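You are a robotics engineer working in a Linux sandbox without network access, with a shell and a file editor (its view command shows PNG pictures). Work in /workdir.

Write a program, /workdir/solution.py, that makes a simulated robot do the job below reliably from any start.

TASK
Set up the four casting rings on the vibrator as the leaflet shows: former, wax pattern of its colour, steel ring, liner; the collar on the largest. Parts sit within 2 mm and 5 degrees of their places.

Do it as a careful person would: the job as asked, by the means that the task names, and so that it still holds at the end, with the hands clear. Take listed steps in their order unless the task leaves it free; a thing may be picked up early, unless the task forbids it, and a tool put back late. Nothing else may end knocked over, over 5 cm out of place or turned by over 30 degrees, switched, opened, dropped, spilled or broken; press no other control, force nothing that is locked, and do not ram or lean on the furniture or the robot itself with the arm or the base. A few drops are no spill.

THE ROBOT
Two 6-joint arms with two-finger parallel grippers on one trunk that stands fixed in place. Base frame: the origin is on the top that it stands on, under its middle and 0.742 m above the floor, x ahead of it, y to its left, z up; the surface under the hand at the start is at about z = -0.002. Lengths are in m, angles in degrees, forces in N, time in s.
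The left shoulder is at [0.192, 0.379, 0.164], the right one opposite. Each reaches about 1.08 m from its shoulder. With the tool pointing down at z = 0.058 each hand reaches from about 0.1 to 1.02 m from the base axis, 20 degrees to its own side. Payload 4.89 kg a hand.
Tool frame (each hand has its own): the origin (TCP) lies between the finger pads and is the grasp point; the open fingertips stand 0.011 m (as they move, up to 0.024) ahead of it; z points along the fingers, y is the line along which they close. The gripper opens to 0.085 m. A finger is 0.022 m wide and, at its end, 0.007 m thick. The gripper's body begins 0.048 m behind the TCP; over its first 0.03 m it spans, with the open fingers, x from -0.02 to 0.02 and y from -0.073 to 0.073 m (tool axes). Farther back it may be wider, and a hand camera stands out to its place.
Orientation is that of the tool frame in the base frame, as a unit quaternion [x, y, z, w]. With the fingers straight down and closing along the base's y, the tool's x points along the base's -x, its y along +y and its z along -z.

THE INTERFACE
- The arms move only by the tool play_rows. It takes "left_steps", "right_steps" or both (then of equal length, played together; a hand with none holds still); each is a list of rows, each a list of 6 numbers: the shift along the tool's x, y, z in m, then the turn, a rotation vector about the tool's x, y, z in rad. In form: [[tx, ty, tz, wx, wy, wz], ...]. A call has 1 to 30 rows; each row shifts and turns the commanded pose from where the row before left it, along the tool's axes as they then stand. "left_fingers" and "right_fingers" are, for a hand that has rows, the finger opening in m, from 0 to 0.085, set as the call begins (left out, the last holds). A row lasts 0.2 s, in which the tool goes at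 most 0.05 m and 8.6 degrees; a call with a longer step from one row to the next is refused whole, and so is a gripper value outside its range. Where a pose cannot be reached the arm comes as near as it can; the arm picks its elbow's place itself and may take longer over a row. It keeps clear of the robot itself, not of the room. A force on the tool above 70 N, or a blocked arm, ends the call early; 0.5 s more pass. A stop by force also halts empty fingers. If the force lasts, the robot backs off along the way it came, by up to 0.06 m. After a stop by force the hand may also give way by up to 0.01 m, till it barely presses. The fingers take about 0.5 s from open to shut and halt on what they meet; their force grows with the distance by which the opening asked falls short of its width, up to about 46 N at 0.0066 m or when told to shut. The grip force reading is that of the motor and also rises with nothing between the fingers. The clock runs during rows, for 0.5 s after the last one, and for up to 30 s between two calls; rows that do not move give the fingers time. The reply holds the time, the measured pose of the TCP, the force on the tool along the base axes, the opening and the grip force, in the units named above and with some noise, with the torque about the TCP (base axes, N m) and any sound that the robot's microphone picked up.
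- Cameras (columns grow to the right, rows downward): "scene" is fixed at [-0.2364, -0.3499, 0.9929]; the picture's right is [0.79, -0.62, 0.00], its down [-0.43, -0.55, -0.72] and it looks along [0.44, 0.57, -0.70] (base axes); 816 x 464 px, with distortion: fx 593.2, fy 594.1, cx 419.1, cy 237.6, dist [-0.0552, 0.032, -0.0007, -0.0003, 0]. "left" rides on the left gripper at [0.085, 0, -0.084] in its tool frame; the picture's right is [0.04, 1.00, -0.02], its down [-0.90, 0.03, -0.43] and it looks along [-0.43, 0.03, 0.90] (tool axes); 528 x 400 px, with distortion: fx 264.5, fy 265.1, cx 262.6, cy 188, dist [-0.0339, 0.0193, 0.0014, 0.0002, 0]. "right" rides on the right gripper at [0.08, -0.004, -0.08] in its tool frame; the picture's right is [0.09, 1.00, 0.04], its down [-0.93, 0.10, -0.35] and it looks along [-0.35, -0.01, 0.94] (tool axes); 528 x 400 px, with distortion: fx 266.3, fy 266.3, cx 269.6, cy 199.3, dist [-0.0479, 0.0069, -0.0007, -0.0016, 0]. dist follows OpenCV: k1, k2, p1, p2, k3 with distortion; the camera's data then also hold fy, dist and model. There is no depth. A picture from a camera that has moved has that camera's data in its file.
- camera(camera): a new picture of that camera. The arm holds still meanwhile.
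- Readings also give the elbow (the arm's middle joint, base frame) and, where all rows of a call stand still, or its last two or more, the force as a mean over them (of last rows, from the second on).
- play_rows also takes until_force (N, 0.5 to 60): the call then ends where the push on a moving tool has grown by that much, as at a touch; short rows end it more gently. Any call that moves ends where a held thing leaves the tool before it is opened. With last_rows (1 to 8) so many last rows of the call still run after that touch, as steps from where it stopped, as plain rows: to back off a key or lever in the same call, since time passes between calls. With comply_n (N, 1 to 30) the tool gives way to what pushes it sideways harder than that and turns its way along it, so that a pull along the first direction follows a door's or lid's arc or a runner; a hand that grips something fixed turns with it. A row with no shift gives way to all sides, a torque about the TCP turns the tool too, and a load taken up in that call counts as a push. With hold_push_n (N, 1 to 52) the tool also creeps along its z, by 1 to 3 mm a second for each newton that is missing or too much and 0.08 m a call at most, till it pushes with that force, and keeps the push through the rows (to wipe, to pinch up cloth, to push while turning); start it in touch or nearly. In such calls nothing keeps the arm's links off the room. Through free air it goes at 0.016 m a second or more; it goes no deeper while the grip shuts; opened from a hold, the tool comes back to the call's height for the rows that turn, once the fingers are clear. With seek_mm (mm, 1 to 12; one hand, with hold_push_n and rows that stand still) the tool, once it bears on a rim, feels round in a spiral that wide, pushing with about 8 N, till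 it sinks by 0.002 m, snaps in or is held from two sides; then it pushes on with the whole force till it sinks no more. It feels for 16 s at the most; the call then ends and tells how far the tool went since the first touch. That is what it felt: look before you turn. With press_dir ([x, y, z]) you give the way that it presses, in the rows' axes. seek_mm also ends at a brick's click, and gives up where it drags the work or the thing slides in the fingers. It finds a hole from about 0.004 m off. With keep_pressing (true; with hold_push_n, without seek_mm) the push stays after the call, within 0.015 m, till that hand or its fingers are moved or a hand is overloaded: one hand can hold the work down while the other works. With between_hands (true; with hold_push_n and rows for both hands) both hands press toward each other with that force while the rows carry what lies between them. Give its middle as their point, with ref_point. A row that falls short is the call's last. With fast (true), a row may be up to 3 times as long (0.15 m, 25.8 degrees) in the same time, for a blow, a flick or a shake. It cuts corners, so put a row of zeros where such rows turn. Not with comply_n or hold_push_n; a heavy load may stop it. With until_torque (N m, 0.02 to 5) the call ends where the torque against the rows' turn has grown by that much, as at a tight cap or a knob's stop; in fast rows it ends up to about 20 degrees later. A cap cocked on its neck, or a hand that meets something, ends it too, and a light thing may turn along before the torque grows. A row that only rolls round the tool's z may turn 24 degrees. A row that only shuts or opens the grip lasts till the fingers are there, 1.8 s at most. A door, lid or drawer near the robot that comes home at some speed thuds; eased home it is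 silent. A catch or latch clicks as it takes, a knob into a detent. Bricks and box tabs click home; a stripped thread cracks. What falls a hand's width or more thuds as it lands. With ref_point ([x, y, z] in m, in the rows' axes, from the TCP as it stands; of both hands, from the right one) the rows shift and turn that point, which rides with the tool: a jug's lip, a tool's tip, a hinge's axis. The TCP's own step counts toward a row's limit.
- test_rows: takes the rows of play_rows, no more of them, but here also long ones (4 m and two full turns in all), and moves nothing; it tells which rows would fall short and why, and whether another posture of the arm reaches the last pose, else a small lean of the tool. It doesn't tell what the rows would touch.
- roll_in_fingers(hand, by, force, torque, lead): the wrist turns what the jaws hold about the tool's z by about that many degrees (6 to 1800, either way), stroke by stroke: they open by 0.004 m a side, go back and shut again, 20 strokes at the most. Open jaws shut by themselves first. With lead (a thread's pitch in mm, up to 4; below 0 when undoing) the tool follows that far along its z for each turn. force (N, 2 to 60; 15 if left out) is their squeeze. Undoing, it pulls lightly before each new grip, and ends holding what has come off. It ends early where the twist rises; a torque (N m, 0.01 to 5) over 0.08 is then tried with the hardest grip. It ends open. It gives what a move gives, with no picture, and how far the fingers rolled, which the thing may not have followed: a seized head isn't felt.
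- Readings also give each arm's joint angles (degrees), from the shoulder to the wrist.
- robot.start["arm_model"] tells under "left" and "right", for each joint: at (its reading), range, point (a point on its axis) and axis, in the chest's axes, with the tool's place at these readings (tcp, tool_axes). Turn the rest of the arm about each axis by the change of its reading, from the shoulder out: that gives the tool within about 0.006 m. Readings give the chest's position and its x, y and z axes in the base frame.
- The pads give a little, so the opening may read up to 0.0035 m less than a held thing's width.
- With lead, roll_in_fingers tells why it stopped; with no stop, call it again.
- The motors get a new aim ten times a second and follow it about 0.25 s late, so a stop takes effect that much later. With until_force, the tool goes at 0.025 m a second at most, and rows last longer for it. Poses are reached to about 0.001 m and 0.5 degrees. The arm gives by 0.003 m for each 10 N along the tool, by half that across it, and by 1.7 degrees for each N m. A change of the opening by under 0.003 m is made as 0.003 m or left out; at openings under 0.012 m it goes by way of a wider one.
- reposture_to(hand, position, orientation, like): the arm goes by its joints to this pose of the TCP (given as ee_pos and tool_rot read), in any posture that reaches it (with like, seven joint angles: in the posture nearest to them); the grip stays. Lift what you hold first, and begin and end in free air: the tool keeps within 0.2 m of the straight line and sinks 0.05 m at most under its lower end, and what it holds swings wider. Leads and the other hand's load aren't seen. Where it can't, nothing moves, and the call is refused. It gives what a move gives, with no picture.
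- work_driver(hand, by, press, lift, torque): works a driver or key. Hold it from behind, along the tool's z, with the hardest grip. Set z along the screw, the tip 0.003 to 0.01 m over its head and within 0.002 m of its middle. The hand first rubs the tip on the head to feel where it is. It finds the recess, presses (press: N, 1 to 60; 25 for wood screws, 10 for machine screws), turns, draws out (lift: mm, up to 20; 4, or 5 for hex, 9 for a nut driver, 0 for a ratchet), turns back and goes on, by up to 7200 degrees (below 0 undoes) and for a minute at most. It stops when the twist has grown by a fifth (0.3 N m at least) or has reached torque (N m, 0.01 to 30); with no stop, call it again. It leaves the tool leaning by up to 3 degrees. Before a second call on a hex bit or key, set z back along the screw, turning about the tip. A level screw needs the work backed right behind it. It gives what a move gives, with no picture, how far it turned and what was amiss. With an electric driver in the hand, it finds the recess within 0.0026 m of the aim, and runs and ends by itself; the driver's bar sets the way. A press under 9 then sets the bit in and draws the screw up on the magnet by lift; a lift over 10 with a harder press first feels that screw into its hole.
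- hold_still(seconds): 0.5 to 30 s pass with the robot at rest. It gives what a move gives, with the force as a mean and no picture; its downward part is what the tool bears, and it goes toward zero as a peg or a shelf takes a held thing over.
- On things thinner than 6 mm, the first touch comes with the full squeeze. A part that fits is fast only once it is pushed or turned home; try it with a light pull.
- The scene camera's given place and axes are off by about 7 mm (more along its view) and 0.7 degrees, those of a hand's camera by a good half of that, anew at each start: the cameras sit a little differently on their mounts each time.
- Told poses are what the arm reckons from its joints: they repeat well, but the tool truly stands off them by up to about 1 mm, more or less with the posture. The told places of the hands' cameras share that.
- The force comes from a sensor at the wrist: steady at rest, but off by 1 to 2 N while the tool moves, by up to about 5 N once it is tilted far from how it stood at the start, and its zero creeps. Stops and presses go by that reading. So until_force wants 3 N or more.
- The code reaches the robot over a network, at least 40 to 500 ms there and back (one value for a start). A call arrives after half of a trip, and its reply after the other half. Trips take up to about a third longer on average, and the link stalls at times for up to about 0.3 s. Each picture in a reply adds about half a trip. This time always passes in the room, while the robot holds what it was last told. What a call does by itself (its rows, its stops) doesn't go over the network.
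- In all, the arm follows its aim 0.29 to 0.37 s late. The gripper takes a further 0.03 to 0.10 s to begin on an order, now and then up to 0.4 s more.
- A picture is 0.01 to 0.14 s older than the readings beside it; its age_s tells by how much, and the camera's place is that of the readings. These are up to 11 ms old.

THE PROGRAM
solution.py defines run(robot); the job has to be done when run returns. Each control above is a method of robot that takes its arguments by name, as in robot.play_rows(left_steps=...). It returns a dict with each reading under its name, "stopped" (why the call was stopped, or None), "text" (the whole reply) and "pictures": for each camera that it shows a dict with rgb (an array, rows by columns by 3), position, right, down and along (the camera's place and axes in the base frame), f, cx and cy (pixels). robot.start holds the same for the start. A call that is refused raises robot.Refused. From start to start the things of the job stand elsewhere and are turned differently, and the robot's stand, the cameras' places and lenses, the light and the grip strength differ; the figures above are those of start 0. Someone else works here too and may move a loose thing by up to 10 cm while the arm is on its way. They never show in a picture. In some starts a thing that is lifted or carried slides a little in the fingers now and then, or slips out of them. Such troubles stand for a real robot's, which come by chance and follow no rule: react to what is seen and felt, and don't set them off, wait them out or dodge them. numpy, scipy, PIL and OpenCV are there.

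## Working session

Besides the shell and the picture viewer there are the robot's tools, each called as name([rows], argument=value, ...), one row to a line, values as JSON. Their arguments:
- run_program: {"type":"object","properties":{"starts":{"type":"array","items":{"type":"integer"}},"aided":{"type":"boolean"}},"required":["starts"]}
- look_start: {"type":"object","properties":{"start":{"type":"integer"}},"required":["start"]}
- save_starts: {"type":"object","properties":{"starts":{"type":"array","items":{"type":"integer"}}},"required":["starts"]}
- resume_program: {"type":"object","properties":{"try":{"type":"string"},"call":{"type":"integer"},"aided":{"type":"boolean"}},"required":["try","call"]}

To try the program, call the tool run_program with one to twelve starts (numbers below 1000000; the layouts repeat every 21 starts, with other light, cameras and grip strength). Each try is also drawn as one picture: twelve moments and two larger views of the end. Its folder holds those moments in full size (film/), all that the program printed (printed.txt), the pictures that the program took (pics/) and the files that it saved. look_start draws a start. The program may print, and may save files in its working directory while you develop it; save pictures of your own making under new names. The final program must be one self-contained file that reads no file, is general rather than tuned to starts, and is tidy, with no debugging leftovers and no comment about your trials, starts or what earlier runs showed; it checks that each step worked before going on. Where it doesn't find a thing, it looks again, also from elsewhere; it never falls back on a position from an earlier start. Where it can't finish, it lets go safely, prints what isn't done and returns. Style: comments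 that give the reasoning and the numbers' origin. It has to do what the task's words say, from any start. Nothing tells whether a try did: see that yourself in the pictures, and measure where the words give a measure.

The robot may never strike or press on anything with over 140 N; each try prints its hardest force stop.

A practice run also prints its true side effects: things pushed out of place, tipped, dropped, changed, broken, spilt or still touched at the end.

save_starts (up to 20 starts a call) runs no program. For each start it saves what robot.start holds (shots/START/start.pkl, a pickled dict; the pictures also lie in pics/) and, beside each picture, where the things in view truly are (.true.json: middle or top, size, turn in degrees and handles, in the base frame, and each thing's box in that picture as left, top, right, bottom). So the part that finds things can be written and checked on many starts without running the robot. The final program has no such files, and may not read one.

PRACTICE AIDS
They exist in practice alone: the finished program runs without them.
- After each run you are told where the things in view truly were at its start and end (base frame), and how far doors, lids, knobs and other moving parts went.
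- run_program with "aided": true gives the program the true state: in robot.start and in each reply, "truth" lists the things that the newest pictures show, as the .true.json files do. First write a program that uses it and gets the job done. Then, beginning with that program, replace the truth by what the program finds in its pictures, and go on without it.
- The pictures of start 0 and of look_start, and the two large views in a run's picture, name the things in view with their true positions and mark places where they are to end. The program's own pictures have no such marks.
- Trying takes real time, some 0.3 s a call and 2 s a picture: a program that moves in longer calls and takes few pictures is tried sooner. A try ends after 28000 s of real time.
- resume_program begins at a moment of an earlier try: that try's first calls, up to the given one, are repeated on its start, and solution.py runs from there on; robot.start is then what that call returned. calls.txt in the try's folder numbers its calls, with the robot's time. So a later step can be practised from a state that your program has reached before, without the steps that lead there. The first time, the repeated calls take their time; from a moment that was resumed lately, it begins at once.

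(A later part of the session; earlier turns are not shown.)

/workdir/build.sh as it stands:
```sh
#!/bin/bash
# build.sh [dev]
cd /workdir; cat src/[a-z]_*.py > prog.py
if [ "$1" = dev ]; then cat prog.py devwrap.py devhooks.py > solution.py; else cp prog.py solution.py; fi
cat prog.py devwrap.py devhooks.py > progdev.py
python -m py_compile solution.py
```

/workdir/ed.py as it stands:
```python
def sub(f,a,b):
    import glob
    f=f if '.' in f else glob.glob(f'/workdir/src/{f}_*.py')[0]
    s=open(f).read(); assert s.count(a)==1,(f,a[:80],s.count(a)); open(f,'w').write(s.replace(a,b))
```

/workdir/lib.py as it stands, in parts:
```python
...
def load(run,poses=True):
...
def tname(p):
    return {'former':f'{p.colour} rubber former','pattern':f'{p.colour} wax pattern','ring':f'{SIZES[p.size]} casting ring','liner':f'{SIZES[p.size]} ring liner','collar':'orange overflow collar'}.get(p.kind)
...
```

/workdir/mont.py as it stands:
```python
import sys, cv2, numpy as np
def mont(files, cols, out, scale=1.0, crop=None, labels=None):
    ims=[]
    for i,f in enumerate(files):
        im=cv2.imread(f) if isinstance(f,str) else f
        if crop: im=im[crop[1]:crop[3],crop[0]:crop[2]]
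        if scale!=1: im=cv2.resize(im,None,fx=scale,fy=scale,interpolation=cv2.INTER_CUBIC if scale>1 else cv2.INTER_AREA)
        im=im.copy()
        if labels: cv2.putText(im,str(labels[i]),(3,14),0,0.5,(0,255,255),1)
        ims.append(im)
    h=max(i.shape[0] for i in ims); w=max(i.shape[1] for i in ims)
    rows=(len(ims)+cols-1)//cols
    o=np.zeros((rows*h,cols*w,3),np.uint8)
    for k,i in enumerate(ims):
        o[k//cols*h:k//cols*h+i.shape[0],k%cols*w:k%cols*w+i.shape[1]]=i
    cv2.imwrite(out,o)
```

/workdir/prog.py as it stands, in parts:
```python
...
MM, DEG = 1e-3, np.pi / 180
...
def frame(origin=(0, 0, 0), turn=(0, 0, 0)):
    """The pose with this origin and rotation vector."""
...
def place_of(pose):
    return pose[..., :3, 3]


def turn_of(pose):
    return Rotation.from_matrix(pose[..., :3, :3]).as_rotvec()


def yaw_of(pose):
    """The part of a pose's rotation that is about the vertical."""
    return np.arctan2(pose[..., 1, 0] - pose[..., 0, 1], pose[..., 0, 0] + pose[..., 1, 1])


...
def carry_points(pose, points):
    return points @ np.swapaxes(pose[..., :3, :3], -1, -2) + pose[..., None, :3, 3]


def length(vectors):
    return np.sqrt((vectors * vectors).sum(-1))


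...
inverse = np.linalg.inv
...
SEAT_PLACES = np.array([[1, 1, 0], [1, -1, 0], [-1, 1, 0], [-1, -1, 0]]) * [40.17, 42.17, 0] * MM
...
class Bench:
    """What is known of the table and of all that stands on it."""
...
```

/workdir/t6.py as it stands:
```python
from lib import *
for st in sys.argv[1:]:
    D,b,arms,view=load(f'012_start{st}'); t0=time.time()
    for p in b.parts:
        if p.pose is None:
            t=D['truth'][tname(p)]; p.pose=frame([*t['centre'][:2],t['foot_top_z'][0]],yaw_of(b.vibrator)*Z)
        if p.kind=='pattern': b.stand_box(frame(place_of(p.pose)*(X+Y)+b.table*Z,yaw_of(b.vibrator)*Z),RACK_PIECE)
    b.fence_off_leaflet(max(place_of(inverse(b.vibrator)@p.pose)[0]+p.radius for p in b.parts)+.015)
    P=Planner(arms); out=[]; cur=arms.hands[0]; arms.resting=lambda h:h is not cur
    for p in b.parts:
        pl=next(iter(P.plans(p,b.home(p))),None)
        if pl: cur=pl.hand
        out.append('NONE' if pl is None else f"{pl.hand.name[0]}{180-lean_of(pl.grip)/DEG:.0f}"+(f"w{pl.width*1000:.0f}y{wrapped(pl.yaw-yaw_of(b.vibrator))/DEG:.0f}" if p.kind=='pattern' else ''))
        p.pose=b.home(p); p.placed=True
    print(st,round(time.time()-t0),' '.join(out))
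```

```bash
cd /workdir && export OMP_NUM_THREADS=1 && python - <<'E'
from ed import sub
sub('g','''            pinches = [(0, hold.past, 0)]
            if lying:
                pinches += [(aside * MM, past * MM, 8 - past + abs(aside) / 3)
                            for aside in (-7.5, -4, 4, 7.5) for past in (2.2, 3, 5)]
''','''            # A leaning pad dips one corner, so it may have to pinch near that corner.
            pinches = [(0, hold.past, 0)] + [(aside * MM, past * MM, 8 - past + abs(aside) / 3)
                                             for aside in (-7.5, -4, 4, 7.5) for past in (2.2, 3, 5)]
''')
E
bash build.sh dev && (timeout 500 python t6.py 2 5 & timeout 500 python t6.py 6 11; wait)
```

```text
6 53 l0 l0 r8 l0 l0w11y0 l8w18y0 l0w18y0 l0w21y0 l0 r16 r0 l0 l0 l0 l0 l0 l0
11 54 l8 l8 l24 l0 l0w11y0 l8w19y0 l0w19y0 l0w21y0 l0 r16 r0 l0 r0 r8 r0 l0 l0
2 54 l8 l0 r16 l0 l0w11y0 l8w19y0 l0w19y0 l0w21y0 l0 l0 r0 l0 r0 r0 r0 l0 l0
5 54 r0 l0 r8 r0 l0w11y0 l16w19y0 l0w19y0 l8w21y0 l0 r0 r0 r0 r0 r0 r0 r0 l0
```

run_program(starts=[2,11,12,14,15,16], aided=true)

```text
start 2: the program ran to its end; ended at 343 s after 187 calls; force stops 0; side effects: none; picture: runs/017_start2/film.png
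truly, at the start (base frame, m): red rubber former middle [0.41, 0.484, 0.003], turned -95.0 degrees; large casting ring middle [0.494, 0.294, 0.021], turned -84.0 degrees; large ring liner middle [0.32, 0.149, 0.019], turned -102.0 degrees; blue rubber former middle [0.185, 0.44, 0.003], turned -121.0 degrees; blue wax pattern middle [0.412, 0.547, 0.021], turned -95.0 degrees; medium casting ring middle [0.209, 0.319, 0.019], turned -106.0 degrees; medium ring liner middle [0.385, 0.22, 0.017], turned -79.0 degrees; green rubber former middle [0.499, 0.438, 0.003], turned -116.0 degrees; small casting ring middle [0.262, 0.227, 0.017], turned -107.0 degrees; small ring liner middle [0.424, 0.099, 0.016], turned -104.0 degrees; mini casting ring middle [0.458, 0.197, 0.016], turned -78.0 degrees; mini ring liner middle [0.204, 0.223, 0.014], turned -76.0 degrees; orange overflow collar middle [0.501, 0.518, 0.004], turned 177.0 degrees; gold crown middle [0.368, 0.024, -0.003], turned -95.0 degrees; gold crown middle [0.371, 0.069, -0.003], turned -95.0 degrees; porcelain crown middle [0.364, -0.022, -0.003], turned -95.0 degrees
truly, at the end (base frame, m): large casting ring middle [0.494, 0.294, 0.021], turned -84.0 degrees; large ring liner middle [0.32, 0.149, 0.019], turned -102.0 degrees; blue rubber former middle [0.185, 0.44, 0.003], turned -121.0 degrees; medium casting ring middle [0.209, 0.319, 0.019], turned -106.0 degrees; medium ring liner middle [0.385, 0.22, 0.017], turned -79.0 degrees; green rubber former middle [0.14, 0.357, 0.003], turned -52.0 degrees; small casting ring middle [0.262, 0.227, 0.017], turned -107.0 degrees; small ring liner middle [0.424, 0.099, 0.016], turned -104.0 degrees; yellow rubber former middle [0.3, 0.315, 0.062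], turned -99.0 degrees; mini casting ring middle [0.458, 0.197, 0.016], turned -78.0 degrees; mini ring liner middle [0.204, 0.223, 0.014], turned -76.0 degrees; orange overflow collar middle [0.501, 0.518, 0.004], turned 177.0 degrees; plaster vibrator middle [0.344, 0.354, 0.025], turned -95.0 degrees; sectioned model leaflet middle [0.615, -0.195, 0.135], turned -95.0 degrees; casting ring leaflet middle [0.644, 0.295, 0.135], turned -95.0 degrees; gold crown middle [0.368, 0.024, -0.003], turned -95.0 degrees

start 11: the program ran to its end; ended at 858 s after 651 calls; force stops 0; side effects: none; picture: runs/017_start11/film.png
truly, at the start (base frame, m): red rubber former middle [0.394, 0.522, 0.008], turned -92.0 degrees; red wax pattern middle [0.312, 0.591, 0.027], turned -92.0 degrees; large casting ring middle [0.459, 0.308, 0.026], turned -77.0 degrees; large ring liner middle [0.323, 0.174, 0.025], turned -99.0 degrees; blue rubber former middle [0.199, 0.468, 0.008], turned -80.0 degrees; blue wax pattern middle [0.393, 0.586, 0.027], turned -92.0 degrees; medium casting ring middle [0.32, 0.258, 0.025], turned -98.0 degrees; medium ring liner middle [0.399, 0.196, 0.023], turned -99.0 degrees; green rubber former middle [0.461, 0.432, 0.008], turned -88.0 degrees; green wax pattern middle [0.271, 0.593, 0.027], turned -92.0 degrees; small casting ring middle [0.186, 0.367, 0.023], turned -117.0 degrees; small ring liner middle [0.443, 0.127, 0.022], turned -114.0 degrees; yellow rubber former middle [0.294, 0.537, 0.008], turned -89.0 degrees; yellow wax pattern middle [0.352, 0.589, 0.027], turned -92.0 degrees; mini casting ring middle [0.388, 0.258, 0.022], turned -101.0 degrees; mini ring liner middle [0.234, 0.256, 0.02],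 turned -70.0 degrees
truly, at the end (base frame, m): red rubber former middle [0.376, 0.431, 0.068], turned -92.0 degrees; red wax pattern middle [0.377, 0.431, 0.085], turned -92.0 degrees; large casting ring middle [0.377, 0.431, 0.092], turned -77.0 degrees; large ring liner middle [0.323, 0.174, 0.025], turned -99.0 degrees; blue rubber former middle [0.373, 0.345, 0.068], turned -112.0 degrees; blue wax pattern middle [0.373, 0.343, 0.085], turned -93.0 degrees; medium casting ring middle [0.373, 0.345, 0.09], turned -98.0 degrees; green rubber former middle [0.295, 0.435, 0.068], turned -90.0 degrees; green wax pattern middle [0.295, 0.435, 0.085], turned -93.0 degrees; small casting ring middle [0.295, 0.435, 0.089], turned -132.0 degrees; small ring liner middle [0.295, 0.435, 0.087], turned -128.0 degrees; yellow rubber former middle [0.291, 0.349, 0.068], turned -106.0 degrees; yellow wax pattern middle [0.292, 0.349, 0.085], turned -93.0 degrees; mini casting ring middle [0.291, 0.349, 0.087], turned -102.0 degrees; mini ring liner middle [0.292, 0.35, 0.085], turned -59.0 degrees; orange overflow collar middle [0.473, 0.528, 0.01], turned 174.0 degrees

start 12: the program ran to its end; ended at 1191 s after 776 calls; force stops 0; side effects: none; picture: runs/017_start12/film.png
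truly, at the start (base frame, m): red rubber former middle [0.397, 0.49, 0.007], turned -93.0 degrees; red wax pattern middle [0.317, 0.56, 0.024], turned -93.0 degrees; large casting ring middle [0.477, 0.253, 0.023], turned -95.0 degrees; large ring liner middle [0.228, 0.226, 0.022], turned -67.0 degrees; blue rubber former middle [0.214, 0.464, 0.007], turned -130.0 degrees; blue wax pattern middle [0.393, 0.554, 0.024], turned -93.0 degrees; medium casting ring middle [0.302, 0.237, 0.022], turned -104.0 degrees; medium ring liner middle [0.359, 0.149, 0.02], turned -75.0 degrees; green rubber former middle [0.474, 0.472, 0.007], turned -88.0 degrees; green wax pattern middle [0.279, 0.562, 0.024], turned -93.0 degrees; small casting ring middle [0.162, 0.327, 0.02], turned -78.0 degrees; small ring liner middle [0.424, 0.136, 0.019], turned -78.0 degrees; yellow rubber former middle [0.312, 0.502, 0.007], turned -80.0 degrees; yellow wax pattern middle [0.355, 0.557, 0.024], turned -93.0 degrees; mini casting ring middle [0.443, 0.327, 0.019], turned -108.0 degrees; mini ring liner middle [0.163, 0.223, 0.018], turned -112.0 degrees
truly, at the end (base frame, m): red rubber former middle [0.375, 0.396, 0.062], turned -94.0 degrees; red wax pattern middle [0.375, 0.396, 0.078], turned -93.0 degrees; large casting ring middle [0.375, 0.396, 0.084], turned -93.0 degrees; large ring liner middle [0.375, 0.396, 0.083], turned -68.0 degrees; blue rubber former middle [0.37, 0.316, 0.062], turned -129.0 degrees; blue wax pattern middle [0.37, 0.314, 0.078], turned -93.0 degrees; medium casting ring middle [0.37, 0.315, 0.083], turned -103.0 degrees; medium ring liner middle [0.37, 0.316, 0.081], turned -76.0 degrees; green rubber former middle [0.299, 0.4, 0.062],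 turned -88.0 degrees; green wax pattern middle [0.299, 0.4, 0.078], turned -93.0 degrees; small casting ring middle [0.299, 0.4, 0.081], turned -77.0 degrees; small ring liner middle [0.298, 0.4, 0.08], turned -77.0 degrees; yellow rubber former middle [0.294, 0.32, 0.062], turned -80.0 degrees; yellow wax pattern middle [0.295, 0.32, 0.078], turned -93.0 degrees; mini casting ring middle [0.295, 0.32, 0.08], turned -109.0 degrees; mini ring liner middle [0.295, 0.32, 0.079], turned -112.0 degrees

start 14: the program ran to its end; ended at 943 s after 714 calls; force stops 0; side effects: none; picture: runs/017_start14/film.png
truly, at the start (base frame, m): red rubber former middle [0.44, 0.464, 0.0], turned -95.0 degrees; red wax pattern middle [0.373, 0.545, 0.018], turned -98.0 degrees; large casting ring middle [0.516, 0.306, 0.017], turned -120.0 degrees; large ring liner middle [0.339, 0.137, 0.016], turned -108.0 degrees; blue rubber former middle [0.292, 0.495, 0.0], turned -96.0 degrees; blue wax pattern middle [0.45, 0.533, 0.018], turned -98.0 degrees; medium casting ring middle [0.33, 0.209, 0.016], turned -100.0 degrees; medium ring liner middle [0.425, 0.142, 0.014], turned -109.0 degrees; green rubber former middle [0.527, 0.447, 0.0], turned -92.0 degrees; green wax pattern middle [0.335, 0.551, 0.018], turned -98.0 degrees; small casting ring middle [0.18, 0.277, 0.014], turned -80.0 degrees; small ring liner middle [0.464, 0.067, 0.013], turned -114.0 degrees; yellow rubber former middle [0.356, 0.466, 0.0], turned -98.0 degrees; yellow wax pattern middle [0.412, 0.54, 0.018], turned -98.0 degrees; mini casting ring middle [0.472, 0.222, 0.013], turned -85.0 degrees; mini ring liner middle [0.193, 0.213, 0.011], turned -115.0 degrees
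truly, at the end (base frame, m): red rubber former middle [0.419, 0.378, 0.056], turned -96.0 degrees; red wax pattern middle [0.42, 0.378, 0.073], turned -99.0 degrees; large casting ring middle [0.42, 0.378, 0.079], turned -119.0 degrees; large ring liner middle [0.419, 0.378, 0.078], turned -109.0 degrees; blue rubber former middle [0.408, 0.298, 0.056], turned -97.0 degrees; blue wax pattern middle [0.408, 0.296, 0.073], turned -98.0 degrees; medium casting ring middle [0.408, 0.298, 0.078], turned -99.0 degrees; medium ring liner middle [0.408, 0.298, 0.076], turned -110.0 degrees; green rubber former middle [0.342, 0.389, 0.056], turned -91.0 degrees; green wax pattern middle [0.342, 0.389, 0.073], turned -98.0 degrees; small casting ring middle [0.343, 0.389, 0.076], turned -80.0 degrees; small ring liner middle [0.343, 0.389, 0.075], turned -114.0 degrees; yellow rubber former middle [0.331, 0.308, 0.056], turned -99.0 degrees; yellow wax pattern middle [0.33, 0.308, 0.073], turned -98.0 degrees; mini casting ring middle [0.331, 0.308, 0.075], turned -87.0 degrees; mini ring liner middle [0.331, 0.308, 0.073], turned -115.0 degrees

start 15: the program ran to its end; ended at 114 s after 68 calls; force stops 0; side effects: none; picture: runs/017_start15/film.png
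truly, at the start (base frame, m): red rubber former middle [0.404, 0.478, 0.001], turned -95.0 degrees; red wax pattern middle [0.336, 0.549, 0.019], turned -97.0 degrees; large casting ring middle [0.475, 0.325, 0.018], turned -76.0 degrees; large ring liner middle [0.253, 0.226, 0.017], turned -106.0 degrees; blue rubber former middle [0.189, 0.502, 0.001], turned -87.0 degrees; blue wax pattern middle [0.415, 0.537, 0.019], turned -97.0 degrees; medium casting ring middle [0.32, 0.219, 0.017], turned -95.0 degrees; medium ring liner middle [0.396, 0.107, 0.015], turned -135.0 degrees; green rubber former middle [0.504, 0.42, 0.001], turned -127.0 degrees; green wax pattern middle [0.296, 0.554, 0.019], turned -97.0 degrees; small casting ring middle [0.207, 0.306, 0.015], turned -125.0 degrees; small ring liner middle [0.473, 0.206, 0.014], turned -88.0 degrees; yellow rubber former middle [0.192, 0.43, 0.001], turned -90.0 degrees; yellow wax pattern middle [0.376, 0.544, 0.019], turned -97.0 degrees; mini casting ring middle [0.396, 0.204, 0.014], turned -74.0 degrees; mini ring liner middle [0.157, 0.17, 0.012], turned -59.0 degrees
truly, at the end (base frame, m): red rubber former middle [0.404, 0.478, 0.001], turned -95.0 degrees; red wax pattern middle [0.336, 0.549, 0.019], turned -97.0 degrees; large casting ring middle [0.475, 0.325, 0.018], turned -76.0 degrees; large ring liner middle [0.253, 0.226, 0.017], turned -106.0 degrees; blue rubber former middle [0.189, 0.502, 0.001], turned -87.0 degrees; blue wax pattern middle [0.415, 0.537, 0.019], turned -97.0 degrees; medium casting ring middle [0.32, 0.219, 0.017], turned -95.0 degrees; medium ring liner middle [0.396, 0.107, 0.015], turned -135.0 degrees; green rubber former middle [0.504, 0.42, 0.001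], turned -127.0 degrees; green wax pattern middle [0.296, 0.554, 0.019], turned -97.0 degrees; small casting ring middle [0.207, 0.306, 0.015], turned -125.0 degrees; small ring liner middle [0.473, 0.206, 0.014], turned -88.0 degrees; yellow rubber former middle [0.192, 0.43, 0.001], turned -90.0 degrees; yellow wax pattern middle [0.376, 0.544, 0.019], turned -97.0 degrees; mini casting ring middle [0.396, 0.204, 0.014], turned -74.0 degrees; mini ring liner middle [0.157, 0.17, 0.012], turned -59.0 degrees
CRASH

start 16: the program ran to its end; ended at 688 s after 500 calls; force stops 0; side effects: wj ring small is still touched; picture: runs/017_start16/film.png
truly, at the start (base frame, m): red rubber former middle [0.347, 0.527, 0.001], turned -85.0 degrees; red wax pattern middle [0.262, 0.591, 0.019], turned -87.0 degrees; large casting ring middle [0.452, 0.3, 0.018], turned -71.0 degrees; large ring liner middle [0.301, 0.198, 0.017], turned -87.0 degrees; blue wax pattern middle [0.342, 0.593, 0.019], turned -87.0 degrees; medium casting ring middle [0.278, 0.259, 0.017], turned -85.0 degrees; medium ring liner middle [0.37, 0.171, 0.015], turned -77.0 degrees; green rubber former middle [0.423, 0.503, 0.001], turned -87.0 degrees; green wax pattern middle [0.222, 0.589, 0.019], turned -87.0 degrees; small casting ring middle [0.156, 0.244, 0.015], turned -107.0 degrees; small ring liner middle [0.439, 0.189, 0.014], turned -109.0 degrees; yellow wax pattern middle [0.302, 0.592, 0.019], turned -87.0 degrees; mini casting ring middle [0.379, 0.254, 0.014], turned -90.0 degrees; mini ring liner middle [0.223, 0.206, 0.012], turned -111.0 degrees; orange overflow collar middle [0.422, 0.58, 0.002], turned -165.0 degrees; gold crown middle [0.367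, 0.068, -0.004], turned -87.0 degrees
truly, at the end (base frame, m): red rubber former middle [0.34, 0.436, 0.059], turned -86.0 degrees; red wax pattern middle [0.34, 0.436, 0.076], turned -88.0 degrees; large casting ring middle [0.452, 0.3, 0.018], turned -71.0 degrees; large ring liner middle [0.301, 0.198, 0.017], turned -87.0 degrees; blue rubber former middle [0.344, 0.352, 0.059], turned -88.0 degrees; blue wax pattern middle [0.344, 0.35, 0.076], turned -87.0 degrees; medium casting ring middle [0.344, 0.352, 0.081], turned -85.0 degrees; medium ring liner middle [0.37, 0.171, 0.015], turned -77.0 degrees; green rubber former middle [0.26, 0.43, 0.063], turned -89.0 degrees; green wax pattern middle [0.26, 0.426, 0.079], turned -87.0 degrees; small casting ring middle [0.26, 0.425, 0.083], turned -105.0 degrees; small ring liner middle [0.439, 0.189, 0.014], turned -109.0 degrees; yellow rubber former middle [0.264, 0.348, 0.059], turned -177.0 degrees; mini casting ring middle [0.264, 0.348, 0.078], turned -90.0 degrees; mini ring liner middle [0.223, 0.206, 0.012], turned -111.0 degrees; orange overflow collar middle [0.422, 0.58, 0.002], turned -165.0 degrees
CRASH
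```

```bash
cd /workdir; for s in 2 11 12 14 15 16; do echo "#### $s"; grep -E "^(The|scale|real|  refind)|Error|Setback|Stopped" runs/017_start$s/out.txt | cut -c1-200; done; tail -14 runs/017_start15/out.txt | cut -c1-200; tail -22 runs/017_start16/out.txt | cut -c1-200
```

```text
#### 2
scale 1.0228 table -0.0074 yaw -4.6 missing []
The mini yellow former: it is not where it was seen.
  refind [('mini yellow former', array([264., 476.,  -7.]), {'name': 'yellow rubber former', 'centre': [0.264, 0.475, 0.003], 'size': [0.04, 0.04, 0.02], 'yaw': -99.0, 'tilt': 0, 'foot_top_z': [-0.007
The small green former: there is no free way.
  refind [('small green former', None, {'name': 'green rubber former', 'centre': [0.14, 0.357, 0.003], 'size': [0.047, 0.047, 0.02], 'yaw': -52.0, 'tilt': 0, 'foot_top_z': [-0.007, 0.012], 'call': 184
The medium blue former: the left hand has no way to its rest.
The medium blue former: the left hand has no way to its rest.
The medium blue former: the left hand has no way to its rest.
The large red former: neither hand can get at it.
The large red former: neither hand can get at it.
The large red former: neither hand can get at it.
The mini yellow pattern: neither hand can get at it.
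The mini yellow pattern: neither hand can get at it.
The mini yellow pattern: neither hand can get at it.
The mini steel ring: the left hand has no way to its rest.
The mini steel ring: the left hand has no way to its rest.
The mini steel ring: the left hand has no way to its rest.
real 370 cpu 103 calls 187 views 35
#### 11
scale 1.0181 table -0.0015 yaw -2.4 missing []
The mini white liner: it does not sit right.
  refind [('mini white liner', None, {'name': 'mini ring liner', 'centre': [0.292, 0.35, 0.085], 'size': [0.027, 0.027, 0.043], 'yaw': -59.0, 'tilt': 0, 'foot_top_z': [0.064, 0.107], 'call': 590})]
The small white liner: it is not where it was seen.
  refind [('small white liner', array([448., 181.,  -2.]), {'name': 'small ring liner', 'centre': [0.448, 0.182, 0.022], 'size': [0.034, 0.034, 0.046], 'yaw': -113.0, 'tilt': 0, 'foot_top_z': [-0.001,
The small white liner: it does not sit right.
  refind [('small white liner', None, {'name': 'small ring liner', 'centre': [0.295, 0.435, 0.087], 'size': [0.034, 0.034, 0.046], 'yaw': -128.0, 'tilt': 0, 'foot_top_z': [0.064, 0.11], 'call': 650})]
The medium white liner: the right hand has no way to its rest.
The medium white liner: the right hand has no way to its rest.
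The medium white liner: the right hand has no way to its rest.
The large white liner: the right hand has no way to its rest.
The large white liner: the right hand has no way to its rest.
The large white liner: the right hand has no way to its rest.
The large orange collar: the right hand has no way to its rest.
The large orange collar: the right hand has no way to its rest.
The large orange collar: the right hand has no way to its rest.
real 915 cpu 130 calls 651 views 110
#### 12
scale 0.9526 table -0.0026 yaw -3.4 missing []
The medium blue former: the arm fell short.
The mini yellow pattern: there is no free way.
  refind [('mini yellow pattern', array([355., 557.,   9.]), {'name': 'yellow wax pattern', 'centre': [0.355, 0.557, 0.024], 'size': [0.011, 0.011, 0.03], 'yaw': -93.0, 'tilt': 0, 'foot_top_z': [0.009
The small steel ring: the arm fell short.
real 1221 cpu 100 calls 776 views 125
#### 14
scale 0.9618 table -0.0087 yaw -7.8 missing []
real 989 cpu 90 calls 714 views 120
#### 15
    raise Stopped(stopped)
<run_path>.Stopped: the arm fell short
real 87 cpu 10 calls 68 views 15
#### 16
scale 0.9967 table -0.0085 yaw 2.7 missing []
The mini yellow pattern: it is not where it was seen.
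  refind [('mini yellow pattern', None, {'name': 'yellow wax pattern', 'centre': [0.302, 0.592, 0.019], 'size': [0.011, 0.011, 0.032], 'yaw': -87.0, 'tilt': 0, 'foot_top_z': [0.003, 0.035], 'call': 22
The large steel ring: the arm fell short.
The large steel ring: stopped in row 16 (left hand): the arm was blocked (upper arm on something outside); the commanded pose is now the measured one.
    raise Stopped(stopped)
<run_path>.Stopped: stopped in row 16 (left hand): the arm was blocked (upper arm on something outside); the commanded pose is now the measured one
    raise Stopped(stopped)
<run_path>.Stopped: stopped in row 4 (left hand): the arm was blocked (upper arm on something outside); the commanded pose is now the measured one
real 658 cpu 69 calls 500 views 85
    ~~~~~~~~~~~~~~~~~~~~~~~~^^
  File "solution.py", line 994, in find_parts
    views = [self.arms.look_at(hand, point, 0.29) for point in points]
             ~~~~~~~~~~~~~~~~~^^^^^^^^^^^^^^^^^^^
  File "solution.py", line 876, in look_at
    self.rest(self.other(hand))
    ~~~~~~~~~^^^^^^^^^^^^^^^^^^
  File "solution.py", line 859, in rest
    if not self.resting(hand) and not self.travel(hand, self.rest_pose(hand)):
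                                      ~~~~~~~~~~~^^^^^^^^^^^^^^^^^^^^^^^^^^^^
  File "solution.py", line 852, in travel
    raise Stopped(stopped)
<run_path>.Stopped: the arm fell short
real 87 cpu 10 calls 68 views 15
During handling of the above exception, another exception occurred:

Traceback (most recent call last):
  File "solution.py", line 1442, in run
    try: _run(_Rec(robot))
         ~~~~^^^^^^^^^^^^^
  File "solution.py", line 1415, in run
    Job(robot).run()
    ~~~~~~~~~~~~~~^^
  File "solution.py", line 1412, in run
    self.fit(part)
    ~~~~~~~~^^^^^^
  File "solution.py", line 1403, in fit
    views = [v for v in [self.arms.look_at(hand, point, 0.3, slant * DEG) for slant in (0, 25)] if v]
                         ~~~~~~~~~~~~~~~~~^^^^^^^^^^^^^^^^^^^^^^^^^^^^^^^
  File "solution.py", line 877, in look_at
    if self.travel(hand, pose, None if hand.held else FULLY_OPEN):
       ~~~~~~~~~~~^^^^^^^^^^^^^^^^^^^^^^^^^^^^^^^^^^^^^^^^^^^^^^^
  File "solution.py", line 852, in travel
    raise Stopped(stopped)
<run_path>.Stopped: stopped in row 4 (left hand): the arm was blocked (upper arm on something outside); the commanded pose is now the measured one
real 658 cpu 69 calls 500 views 85
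```

```bash
cd /workdir && export OMP_NUM_THREADS=1
cat > t17.py <<'E'
from lib import *
# find calls where the commanded end and measured end differ
for run in sys.argv[1:]:
    D=pickle.load(open(f'runs/{run}/log.pkl','rb')); last=D['start']
    P=lambda o,h: frame(o[h+'_ee_pos'],Rotation.from_quat(o[h+'_tool_rot']).as_rotvec())
    for i,(n,kw,o) in enumerate(D['calls']):
        if n!='play_rows': continue
        h='left' if 'left_steps' in kw else 'right'; a=P(last,h)
        for r in kw[h+'_steps']: a=a@frame(r[:3],r[3:])
        m=inverse(a)@P(o,h)
        if (length(place_of(m))>.0032 or length(turn_of(m))>1.5*DEG) and 'force on the tool changed' not in (o['stopped'] or ''):
            print(run,i,h,len(kw[h+'_steps']),(place_of(m)*1000).round(1),(turn_of(m)/DEG).round(1),o[h+'_ee_pos'],o[h+'_joint angles'],'dt',round(o['time']-last['time'],1),o['text'].split('\n')[0][:150])
        last=o
E
python t17.py 017_start{2,11,12,14,15,16}; ls shots | wc -l
```

```text
017_start2 68 left 30 [ 1.2 -1.6 -2.8] [ 0.4  0.2 -0.2] [0.4665, 0.485, 0.2019] [-36.8, -18.6, 0.0, 131.0, 121.9, 76.3, 124.6] dt 6.8 time: 113.1
017_start2 158 right 28 [ 3.7 -0.7  0.7] [-0.1 -0.1  0.3] [0.4064, -0.3212, 0.3641] [-6.0, -21.5, 0.0, 104.7, 83.3, 89.9, -5.7] dt 9.3 time: 251.2
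017_start11 69 left 30 [-0.8  3.6  1.4] [-0.2  0.1  0. ] [0.44, 0.4836, 0.2068] [-39.4, -23.3, 0.0, 132.6, 117.3, 76.1, 121.5] dt 6.8 time: 114.2
017_start11 549 right 27 [ 0.6  2.1 -3.2] [-0.1  0.1 -0.2] [0.2516, 0.2903, 0.1073] [64.4, 37.9, 0.0, 74.6, 112.5, 90.1, 6.8] dt 6.3 time: 720.5
017_start12 166 left 30 [ 0.3 -3.1 -1.8] [0.2 0.1 0.2] [-0.0744, 0.8085, 0.3126] [-128.2, -14.0, 0.0, 107.1, 93.1, 89.9, -31.3] dt 11.2 time: 276.1
017_start12 225 left 3 [ 0.1  0.2 -4. ] [-0.1 -0.4  0.1] [0.397, 0.4896, 0.0269] [-34.7, -1.3, 0.0, 146.0, 144.8, 89.9, -142.9] dt 1.6 time: 365.2
017_start12 227 left 6 [ 0.8 -0.6  3.5] [-0.   0.  -0.2] [0.3967, 0.4906, 0.0384] [-34.9, -3.5, 0.0, 145.3, 141.8, 89.8, -143.0] dt 2.1 time: 368.8
017_start12 474 left 30 [-2.2  2.5  0.4] [ 0.2  0.4 -0.1] [-0.0657, 0.8115, 0.3153] [-127.1, -13.9, 0.0, 106.6, 92.4, 89.5, 33.3] dt 10.8 time: 724.3
017_start12 587 left 30 [ 1.2 -0.6 -3.3] [ 0.3 -0.1 -0. ] [-0.2342, 0.7651, 0.3457] [-147.7, -8.0, 0.0, 97.6, 89.6, 89.8, 0.8] dt 11.3 time: 894.7
017_start15 67 right 24 [-2.7  1.5 -2.8] [ 0.1 -0.  -0. ] [0.4112, -0.3189, 0.3672] [-5.3, -20.6, 0.0, 103.7, 83.2, 90.1, -5.3] dt 5.5 time: 114.0
017_start16 35 left 30 [ 0.2 -2.2  2.5] [0.1 0.5 0.2] [-0.1967, 0.7739, 0.3334] [-144.0, -10.0, 0.0, 100.9, 90.3, 89.7, 13.4] dt 11.1 time: 63.6
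017_start16 69 left 30 [ 0.2 -4.1 -1.1] [ 0.3 -0.2 -0.3] [0.4287, 0.4986, 0.1944] [-46.0, -26.2, 0.0, 137.0, 119.6, 71.5, 115.6] dt 6.9 time: 121.3
017_start16 489 right 29 [-4.6  0.9  1.6] [-0.2  0.  -0.6] [0.4149, -0.3194, 0.3617] [-5.7, -20.2, 0.0, 104.2, 84.0, 89.7, -6.2] dt 10.0 time: 673.8
017_start16 495 left 30 [-168.   539.3 -123. ] [ -0.7   0.2 -55.1] [0.081, 0.8748, 0.2696] [-104.0, -6.5, 0.0, 107.5, 101.0, 90.8, 15.7] dt 4.3 time: 682.6
017_start16 499 left 24 [-547.6   47.9 -341.1] [ -0.6 -21.6  -0. ] [0.0913, 0.8731, 0.3033] [-103.0, -7.2, 0.0, 103.1, 95.4, 90.5, 16.9] dt 1.8 time: 687.9
21
```

View /workdir/runs/017_start16/film.png

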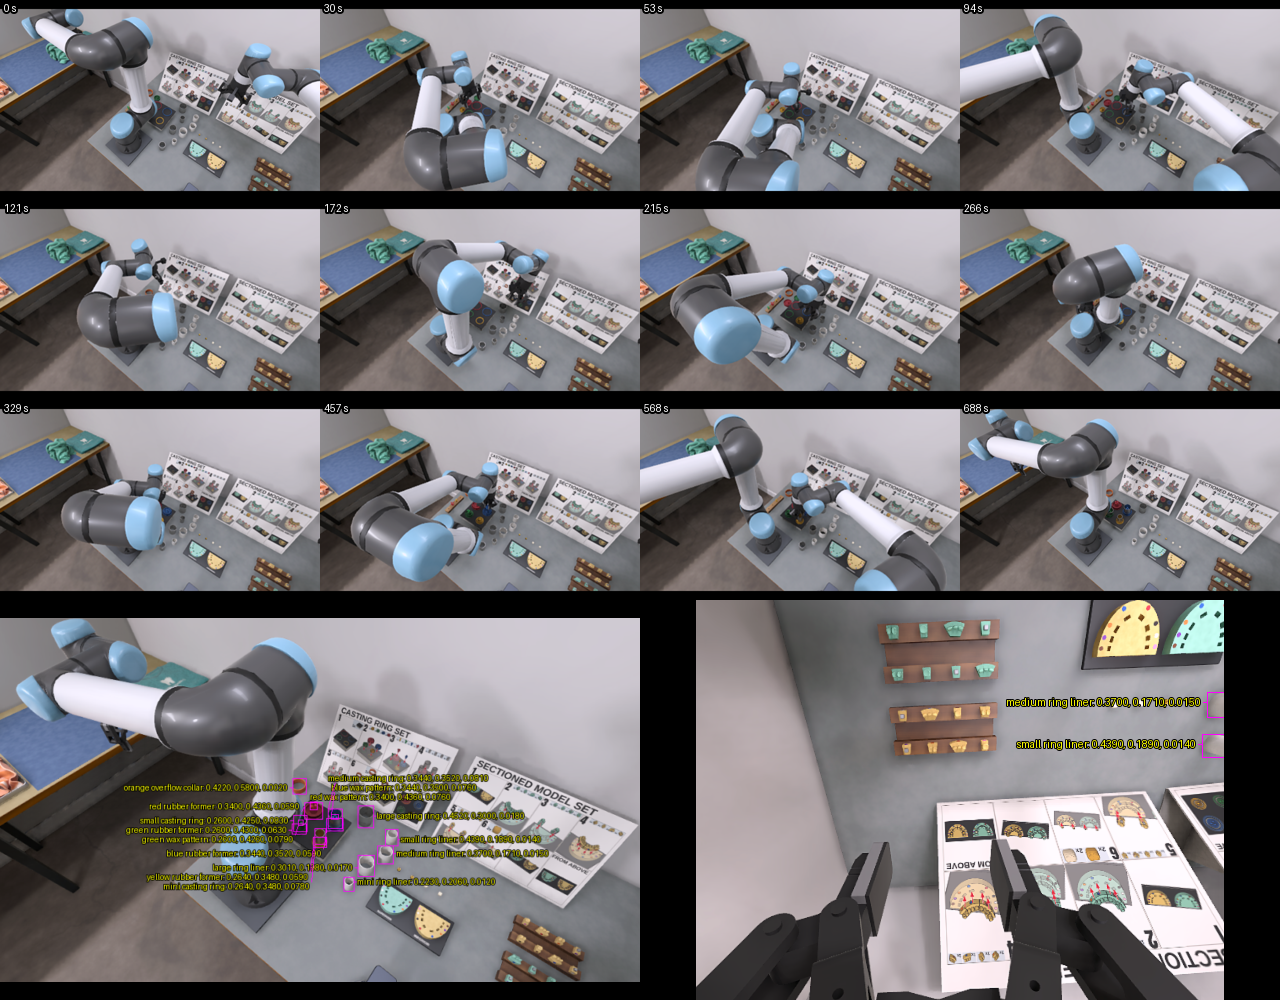

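```bash
cd /workdir && export OMP_NUM_THREADS=1 && ls shots/3 shots/3/pics | head -20; cat > t18.py <<'E'
from lib import *
import json
for st in sorted(map(int,__import__('os').listdir('shots'))):
    T={}
    for f in glob.glob(f'shots/{st}/**/*.true.json',recursive=True):
        J=json.load(open(f)); J=J if isinstance(J,list) else J.get('things',J)
        for t in J: T[t['name']]=t
    v=T.get('plaster vibrator'); b=Bench()
    n=sum(tname(p) in T for p in b.parts)
    if not v: print(st,'no vib',n); continue
    s=v['size'][0]/.1686; P=carry_points(frame([*v['centre'][:2],0],(v['yaw']+90)*DEG*Z),SEAT_PLACES*s)-[.06,.42,0]
    print(st,n,'s',round(s,2),'table',v['foot_top_z'][0],'rho',((length(P)[2:]-np.array([.0186,.0154])*s)*1000).round(),'bearing',(np.arctan2(P[2:,1],P[2:,0])/DEG).round(), 'ring top',round(v['foot_top_z'][0]+.112*s,3))
E
python t18.py; python - <<'E'
import pickle
S=pickle.load(open('/workdir/shots/3/start.pkl','rb')); print(S['arm_model']['left'])
E
```

```text
shots/3:
pics
start.pkl

shots/3/pics:
000_left.json
000_left.png
000_left.true.json
000_right.json
000_right.png
000_right.true.json
000_scene.json
000_scene.png
000_scene.true.json
0 no vib 16
1 no vib 16
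2 no vib 13
3 no vib 16
4 no vib 16
5 no vib 16
6 no vib 16
7 no vib 16
8 no vib 15
9 no vib 16
10 no vib 16
11 no vib 16
12 no vib 16
13 no vib 16
14 no vib 16
15 no vib 16
16 no vib 15
17 no vib 16
18 no vib 16
19 no vib 16
20 no vib 16
{'at': [-88.48, 1.98, 0.0, 96.27, 98.26, 90.0, -88.47], 'range': [[-170.0, 170.0], [-95.0, 112.0], [0.0, 0.0], [2.0, 164.0], [-66.0, 273.0], [-170.0, 170.0], [-175.0, 175.0]], 'point': [[0.06, 0.42, 0.0], [0.198, 0.4163, 0.0], [0.198, 0.4163, 0.0], [0.0674, 0.4345, 0.4248], [0.0777, 0.8223, 0.3685], [0.2046, 0.819, 0.3685], [0.2073, 0.9189, 0.2685]], 'axis': [[0.0, 0.0, -1.0], [-0.9996, 0.0265, 0.0], [0.0, 0.0, 0.0], [-0.9996, 0.0265, 0.0], [0.9996, -0.0265, 0.0], [0.0265, 0.9996, 0.0], [0.0, 0.0, 1.0]], 'slides': [False, False, False, False, False, False, False], 'tcp': [0.2073, 0.9189, 0.1264], 'tool_axes': [[-1.0, -0.0001, 0.0], [-0.0001, 1.0, 0.0], [0.0, 0.0, -1.0]]}
```

```bash
cd /workdir && export OMP_NUM_THREADS=1 && cat > t18.py <<'E'
from lib import *
import os
L=pickle.load(open('tmp/layouts.pkl','rb')) if os.path.exists('tmp/layouts.pkl') else {}
for f in sorted(glob.glob('runs/0*/log.pkl')):
    r=f.split('/')[1]; st=int(r.split('start')[1])
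    if int(r[:3])<12 or st in L: continue
    D=pickle.load(open(f,'rb'))
    if 'bench' not in D: continue
    B=D['bench']; first=D.get('first',B['poses']); b=Bench()
    if int(r[:3])>12 and 'first' not in D and st!=15: continue
    for p in b.parts:
        if first[p.name] is None:
            t=D['truth'][tname(p)]; first[p.name]=frame([*t['centre'][:2],t['foot_top_z'][0]],yaw_of(B['vibrator'])*Z)
    L[st]=dict(scale=B['scale'],table=B['table'],vibrator=B['vibrator'],poses=first)
pickle.dump(L,open('tmp/layouts.pkl','wb'))
for st,B in sorted(L.items()):
    s=B['scale']; P=carry_points(B['vibrator'],SEAT_PLACES*s)[:,:2]-[.06,.42]
    print(st,'s',round(s,2),'table',round(B['table']*1000),'rho',((length(P)[2:]-np.array([.0186,.0154])*s)*1000).round(),'bearing',(np.arctan2(P[2:,1],P[2:,0])/DEG).round(), 'ring top',round(B['table']+.112*s,3))
E
python t18.py
```

```text
Traceback (most recent call last):
  File "/workdir/t18.py", line 13, in <module>
    t=D['truth'][tname(p)]; first[p.name]=frame([*t['centre'][:2],t['foot_top_z'][0]],yaw_of(B['vibrator'])*Z)
      ~~~~~~~~~~^^^^^^^^^^
KeyError: 'orange overflow collar'
```

```bash
cd /workdir && export OMP_NUM_THREADS=1 && sed -i "s/t=D\['truth'\]\[tname(p)\];/t=D['truth'].get(tname(p),dict(centre=[.49,.52],foot_top_z=[B['table']]));/" t18.py && python t18.py
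```

```text
1 s 1.07 table -4 rho [236. 248.] bearing [  1. -19.] ring top 0.115
2 s 1.02 table -7 rho [229. 246.] bearing [ -4. -24.] ring top 0.108
3 s 1.02 table -5 rho [228. 249.] bearing [ -9. -28.] ring top 0.109
4 s 0.94 table -4 rho [248. 258.] bearing [ -2. -19.] ring top 0.101
5 s 1.02 table -7 rho [246. 291.] bearing [-28. -43.] ring top 0.107
6 s 0.99 table -5 rho [229. 247.] bearing [ -3. -22.] ring top 0.106
8 s 1.05 table -6 rho [224. 246.] bearing [ -8. -28.] ring top 0.112
10 s 0.92 table -2 rho [259. 270.] bearing [ -6. -21.] ring top 0.101
11 s 1.02 table -1 rho [216. 226.] bearing [  4. -17.] ring top 0.113
12 s 0.95 table -3 rho [222. 239.] bearing [ -5. -23.] ring top 0.104
13 s 0.92 table -5 rho [262. 273.] bearing [ -5. -20.] ring top 0.098
14 s 0.96 table -9 rho [266. 278.] bearing [ -6. -22.] ring top 0.099
15 s 1.0 table -8 rho [229. 245.] bearing [ -6. -25.] ring top 0.104
16 s 1.0 table -9 rho [181. 200.] bearing [  3. -20.] ring top 0.103
```

```bash
cd /workdir && export OMP_NUM_THREADS=1 && grep -A16 "== small green former" runs/017_start2/out.txt | cut -c1-190; echo; grep -A22 "== mini white liner" runs/017_start11/out.txt | cut -c1-190 | grep -v refind; grep -B8 -m1 "no way to its rest" runs/017_start11/out.txt | cut -c1-190;  grep -A6 "== mini yellow pattern" runs/017_start1[26]/out.txt -h| cut -c1-190; cat t11.py
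```

```text
== small green former left w 46.8 tilt 0 yaw -140->-140 call 163 t 252.7
  see  v32 former m 0.92 [-0.2 -0.5  0. ][0. 0. 0.] T[-0.2 -0.2  0.4] tilt 0 yaw -26.0
  see  v33 former m 0.89 [-0.3 -0.3  0. ][0. 0. 0.] T[0.  0.1 0.4] tilt 0 yaw -26.0
  close under 6.00 read -6.3 F 13.3
  held v34 former m 0.89 [-0.2  0.3 -0.2][-0.2  0.1 -0.2] T[-1.1 -1.   0.1] tilt 0 yaw -26.0
  see  v34 seat m 1.00 [ 0.2 -0.2  0. ][0. 0. 0.]
The small green former: there is no free way.
  see  v34 former m 0.00 [ 0. -0.  0.][0. 0. 0.] T[-167.3  -43.7  -59.4] tilt 0 yaw 38.0
  refind [('small green former', None, {'name': 'green rubber former', 'centre': [0.14, 0.357, 0.003], 'size': [0.047, 0.047, 0.02], 'yaw': -52.0, 'tilt': 0, 'foot_top_z': [-0.007, 0.012], '
The medium blue former: the left hand has no way to its rest.
The medium blue former: the left hand has no way to its rest.
The medium blue former: the left hand has no way to its rest.
The large red former: neither hand can get at it.
The large red former: neither hand can get at it.
The large red former: neither hand can get at it.
The mini yellow pattern: neither hand can get at it.
The mini yellow pattern: neither hand can get at it.

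== mini white liner right w 27.1 tilt 0 yaw 58->58 call 548 t 714.2
  see  v94 liner m 0.94 [-0.1  0.1  0. ][0. 0. 0.] T[0.4 0.2 0.5] tilt 0 yaw 20.0
  see  v95 liner m 0.92 [-0. -0.  0.][0. 0. 0.] T[0.4 0.3 0.5] tilt 0 yaw 20.0
  close under 2.00 read -0.3 F 16.8
  held v96 liner m 0.64 [-0.2  0.2 -0.1][ 0.1  0.5 -0. ] T[ 0.1 -0.3  0.3] tilt 0 yaw 20.0
  held v96 liner m 0.76 [-0.   0.2 -0.4][ 0.1  0.7 -0. ] T[ 0.1 -0.3  0.6] tilt 0 yaw 20.0
  held v96 liner m 0.82 [-2.5  0.2  3.4][ 0.1 -0.3 -0. ] T[ 1.2  1.5 -3.2] tilt 0 yaw 20.0
  see  v96 ring m 0.85 [0.1 0.2 0. ][0. 0. 0.] T[0.5 0.1 0.3] tilt 0 yaw -11.0
  insert True #0 height 17.2 mouth 45.8 stops []
  see  v98 liner m 0.68 [-0.   1.9  1.1][0.2 1.3 0. ] T[ 1.   0.2 -0.8] tilt 0 yaw 31.0
The mini white liner: it does not sit right.
  see  v100 liner m 0.59 [-1.3  1.1  2.6][-0.7  0.5  0. ] T[ 2.5  0.7 -2.3] tilt 0 yaw 31.0
== small white liner right w 33.6 tilt 8 yaw -77->-77 call 594 t 778.6
  see  v101 liner m 1.00 [-0.1 -0.   0. ][0. 0. 0.] T[0.2 0.1 0.5] tilt 0 yaw -24.0
  see  v102 liner m 0.00 [-0.3  0.   0. ][0. 0. 0.] T[ 5.4 55.1  0.5] tilt 0 yaw -23.0
The small white liner: it is not where it was seen.
  see  v104 liner m 0.00 [0. 0. 0.][0. 0. 0.] T[ 153.5 -252.9  -64.7] tilt 0 yaw -23.0
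== small white liner right w 33.6 tilt 8 yaw 133->118 call 616 t 801.7
  see  v105 liner m 0.96 [0.3 0.2 0. ][0. 0. 0.] T[-0.3  0.4  0.5] tilt 0 yaw -23.0
  see  v106 liner m 0.89 [-0.2 -0.   0. ][0. 0. 0.] T[-0.1  0.4  0.5] tilt 0 yaw -23.0
  close under 2.00 read -0.1 F 16.5
  held v107 liner m 0.44 [-0.  -0.1  0.1][-0.4  1.7  0. ] T[ 0.5  0.2 -0.4] tilt 0 yaw -38.0
  held v107 liner m 0.69 [-2.9 -0.1  1.6][-0.3 -1.6 -0.1] T[-0.4  1.8 -2. ] tilt 0 yaw -38.0
  see  v107 ring m 0.85 [0.2 0.3 0. ][0. 0. 0.] T[ 0.3 -0.1  0.3] tilt 0 yaw -42.0
  insert True #0 height 15.2 mouth 48.9 stops []
  see  v109 liner m 0.23 [-1.9  0.8  3. ][ 0.2 -0.7 -0. ] T[ 2.4 -0.9 -2.8] tilt 0 yaw -38.0
The small white liner: it does not sit right.
  see  v109 liner m 0.00 [0. 0. 0.][0. 0. 0.] T[ 0.3 -0.1  0.3] tilt 0 yaw -38.0
  refind [('small white liner', None, {'name': 'small ring liner', 'centre': [0.295, 0.435, 0.087], 'size': [0.034, 0.034, 0.046], 'yaw': -128.0, 'tilt': 0, 'foot_top_z': [0.064, 0.11], 'cal
The medium white liner: the right hand has no way to its rest.
== mini yellow pattern left w 10.5 tilt 0 yaw 177->177 call 250 t 395.4
  see  v46 pattern m 0.62 [-0.1 -0.2  0. ][0. 0. 0.] T[ 0.2 -0.9  0.2] tilt 0 yaw -3.0
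  see  v47 pattern m 0.68 [-0.5 -0.1  0. ][0. 0. 0.] T[ 0.6 -0.8  0.2] tilt 0 yaw -3.0
  close under 0.59 read -0.1 F 6.9
  held v48 pattern m 0.64 [ 0.  -0.2  0. ][ 0.1 -0.1 -0. ] T[ 0.7  0.3 -0.6] tilt 0 yaw -3.0
  held v48 pattern m 0.66 [-0.  -0.2 -0. ][ 0.1 -1.1 -0. ] T[ 0.6  0.3 -0.6] tilt 0 yaw -3.0
  held v48 pattern m 0.72 [-0.9 -0.2  1.1][ 0.3 -1.6 -0. ] T[-0.2  0.3 -1.8] tilt 0 yaw -3.0
--
== mini yellow pattern left w 10.5 tilt 0 yaw 177->177 call 291 t 461.8
  see  v51 pattern m 0.62 [ 0.4 -0.1  0. ][0. 0. 0.] T[-0.2 -0.3  0.2] tilt 0 yaw -3.0
  see  v52 pattern m 0.77 [-0.2  0.3  0. ][0. 0. 0.] T[-0.  -0.5  0.2] tilt 0 yaw -3.0
  close under 0.46 read -0.1 F 5.9
  held v53 pattern m 0.60 [ 0.1 -0.3  0. ][ 0.  -0.1 -0. ] T[ 0.4 -0.3  0.1] tilt 0 yaw -3.0
  held v53 pattern m 0.54 [-0.  -0.3  0.3][ 0.3 -1.3 -0. ] T[ 0.3 -0.2 -0.2] tilt 0 yaw -3.0
  held v53 pattern m 0.60 [-0.4 -0.3  0.8][ 0.5 -1.5 -0. ] T[-0.1 -0.2 -0.7] tilt 0 yaw -3.0
--
== mini yellow pattern right w 11.0 tilt 0 yaw -147->-147 call 247 t 351.8
  see  v46 pattern m 0.37 [ 3.3 -3.3  0. ][0. 0. 0.]
The mini yellow pattern: it is not where it was seen.
  see  v48 pattern m 0.00 [0. 0. 0.][0. 0. 0.]
  refind [('mini yellow pattern', None, {'name': 'yellow wax pattern', 'centre': [0.302, 0.592, 0.019], 'size': [0.011, 0.011, 0.032], 'yaw': -87.0, 'tilt': 0, 'foot_top_z': [0.003, 0.035], 
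== small green pattern left w 18.6 tilt 16 yaw -177->-177 call 268 t 381.9
  see  v49 pattern m 0.74 [-0.4 -0.1  0. ][ 0.   0.  -1.3] T[ 0.3  0.9 -0.4] tilt 0 yaw 3.0
from lib import *
def trace(run,a,b):
    D=pickle.load(open(f'runs/{run}/log.pkl','rb')); last=None
    for i,(n,kw,o) in enumerate(D['calls'][:b]):
        if n!='play_rows': 
            if i>=a and n=='camera': print(i,n)
            continue
        h='left' if 'left_steps' in kw else 'right'
        if i>=a:
            R=Rotation.from_quat(last[h+'_tool_rot']).as_matrix(); rows=np.array(kw[h+'_steps']); c=R@rows[:,:3].sum(0)*1000
            print(i,len(rows),'cmd',c.round(2),'got',((np.array(o[h+'_ee_pos'])-last[h+'_ee_pos'])*1000).round(1),'dt',round(o['time']-last['time'],1),'F',o[h+'_force'],'w',o[h+'_grip_width'],o[h+'_grasp_force'],kw.get(h+'_fingers') and round(kw[h+'_fingers'],4),(o['stopped'] or '')[11:50])
        last=o
if __name__=='__main__': trace(sys.argv[1],int(sys.argv[2]),int(sys.argv[3]))
```

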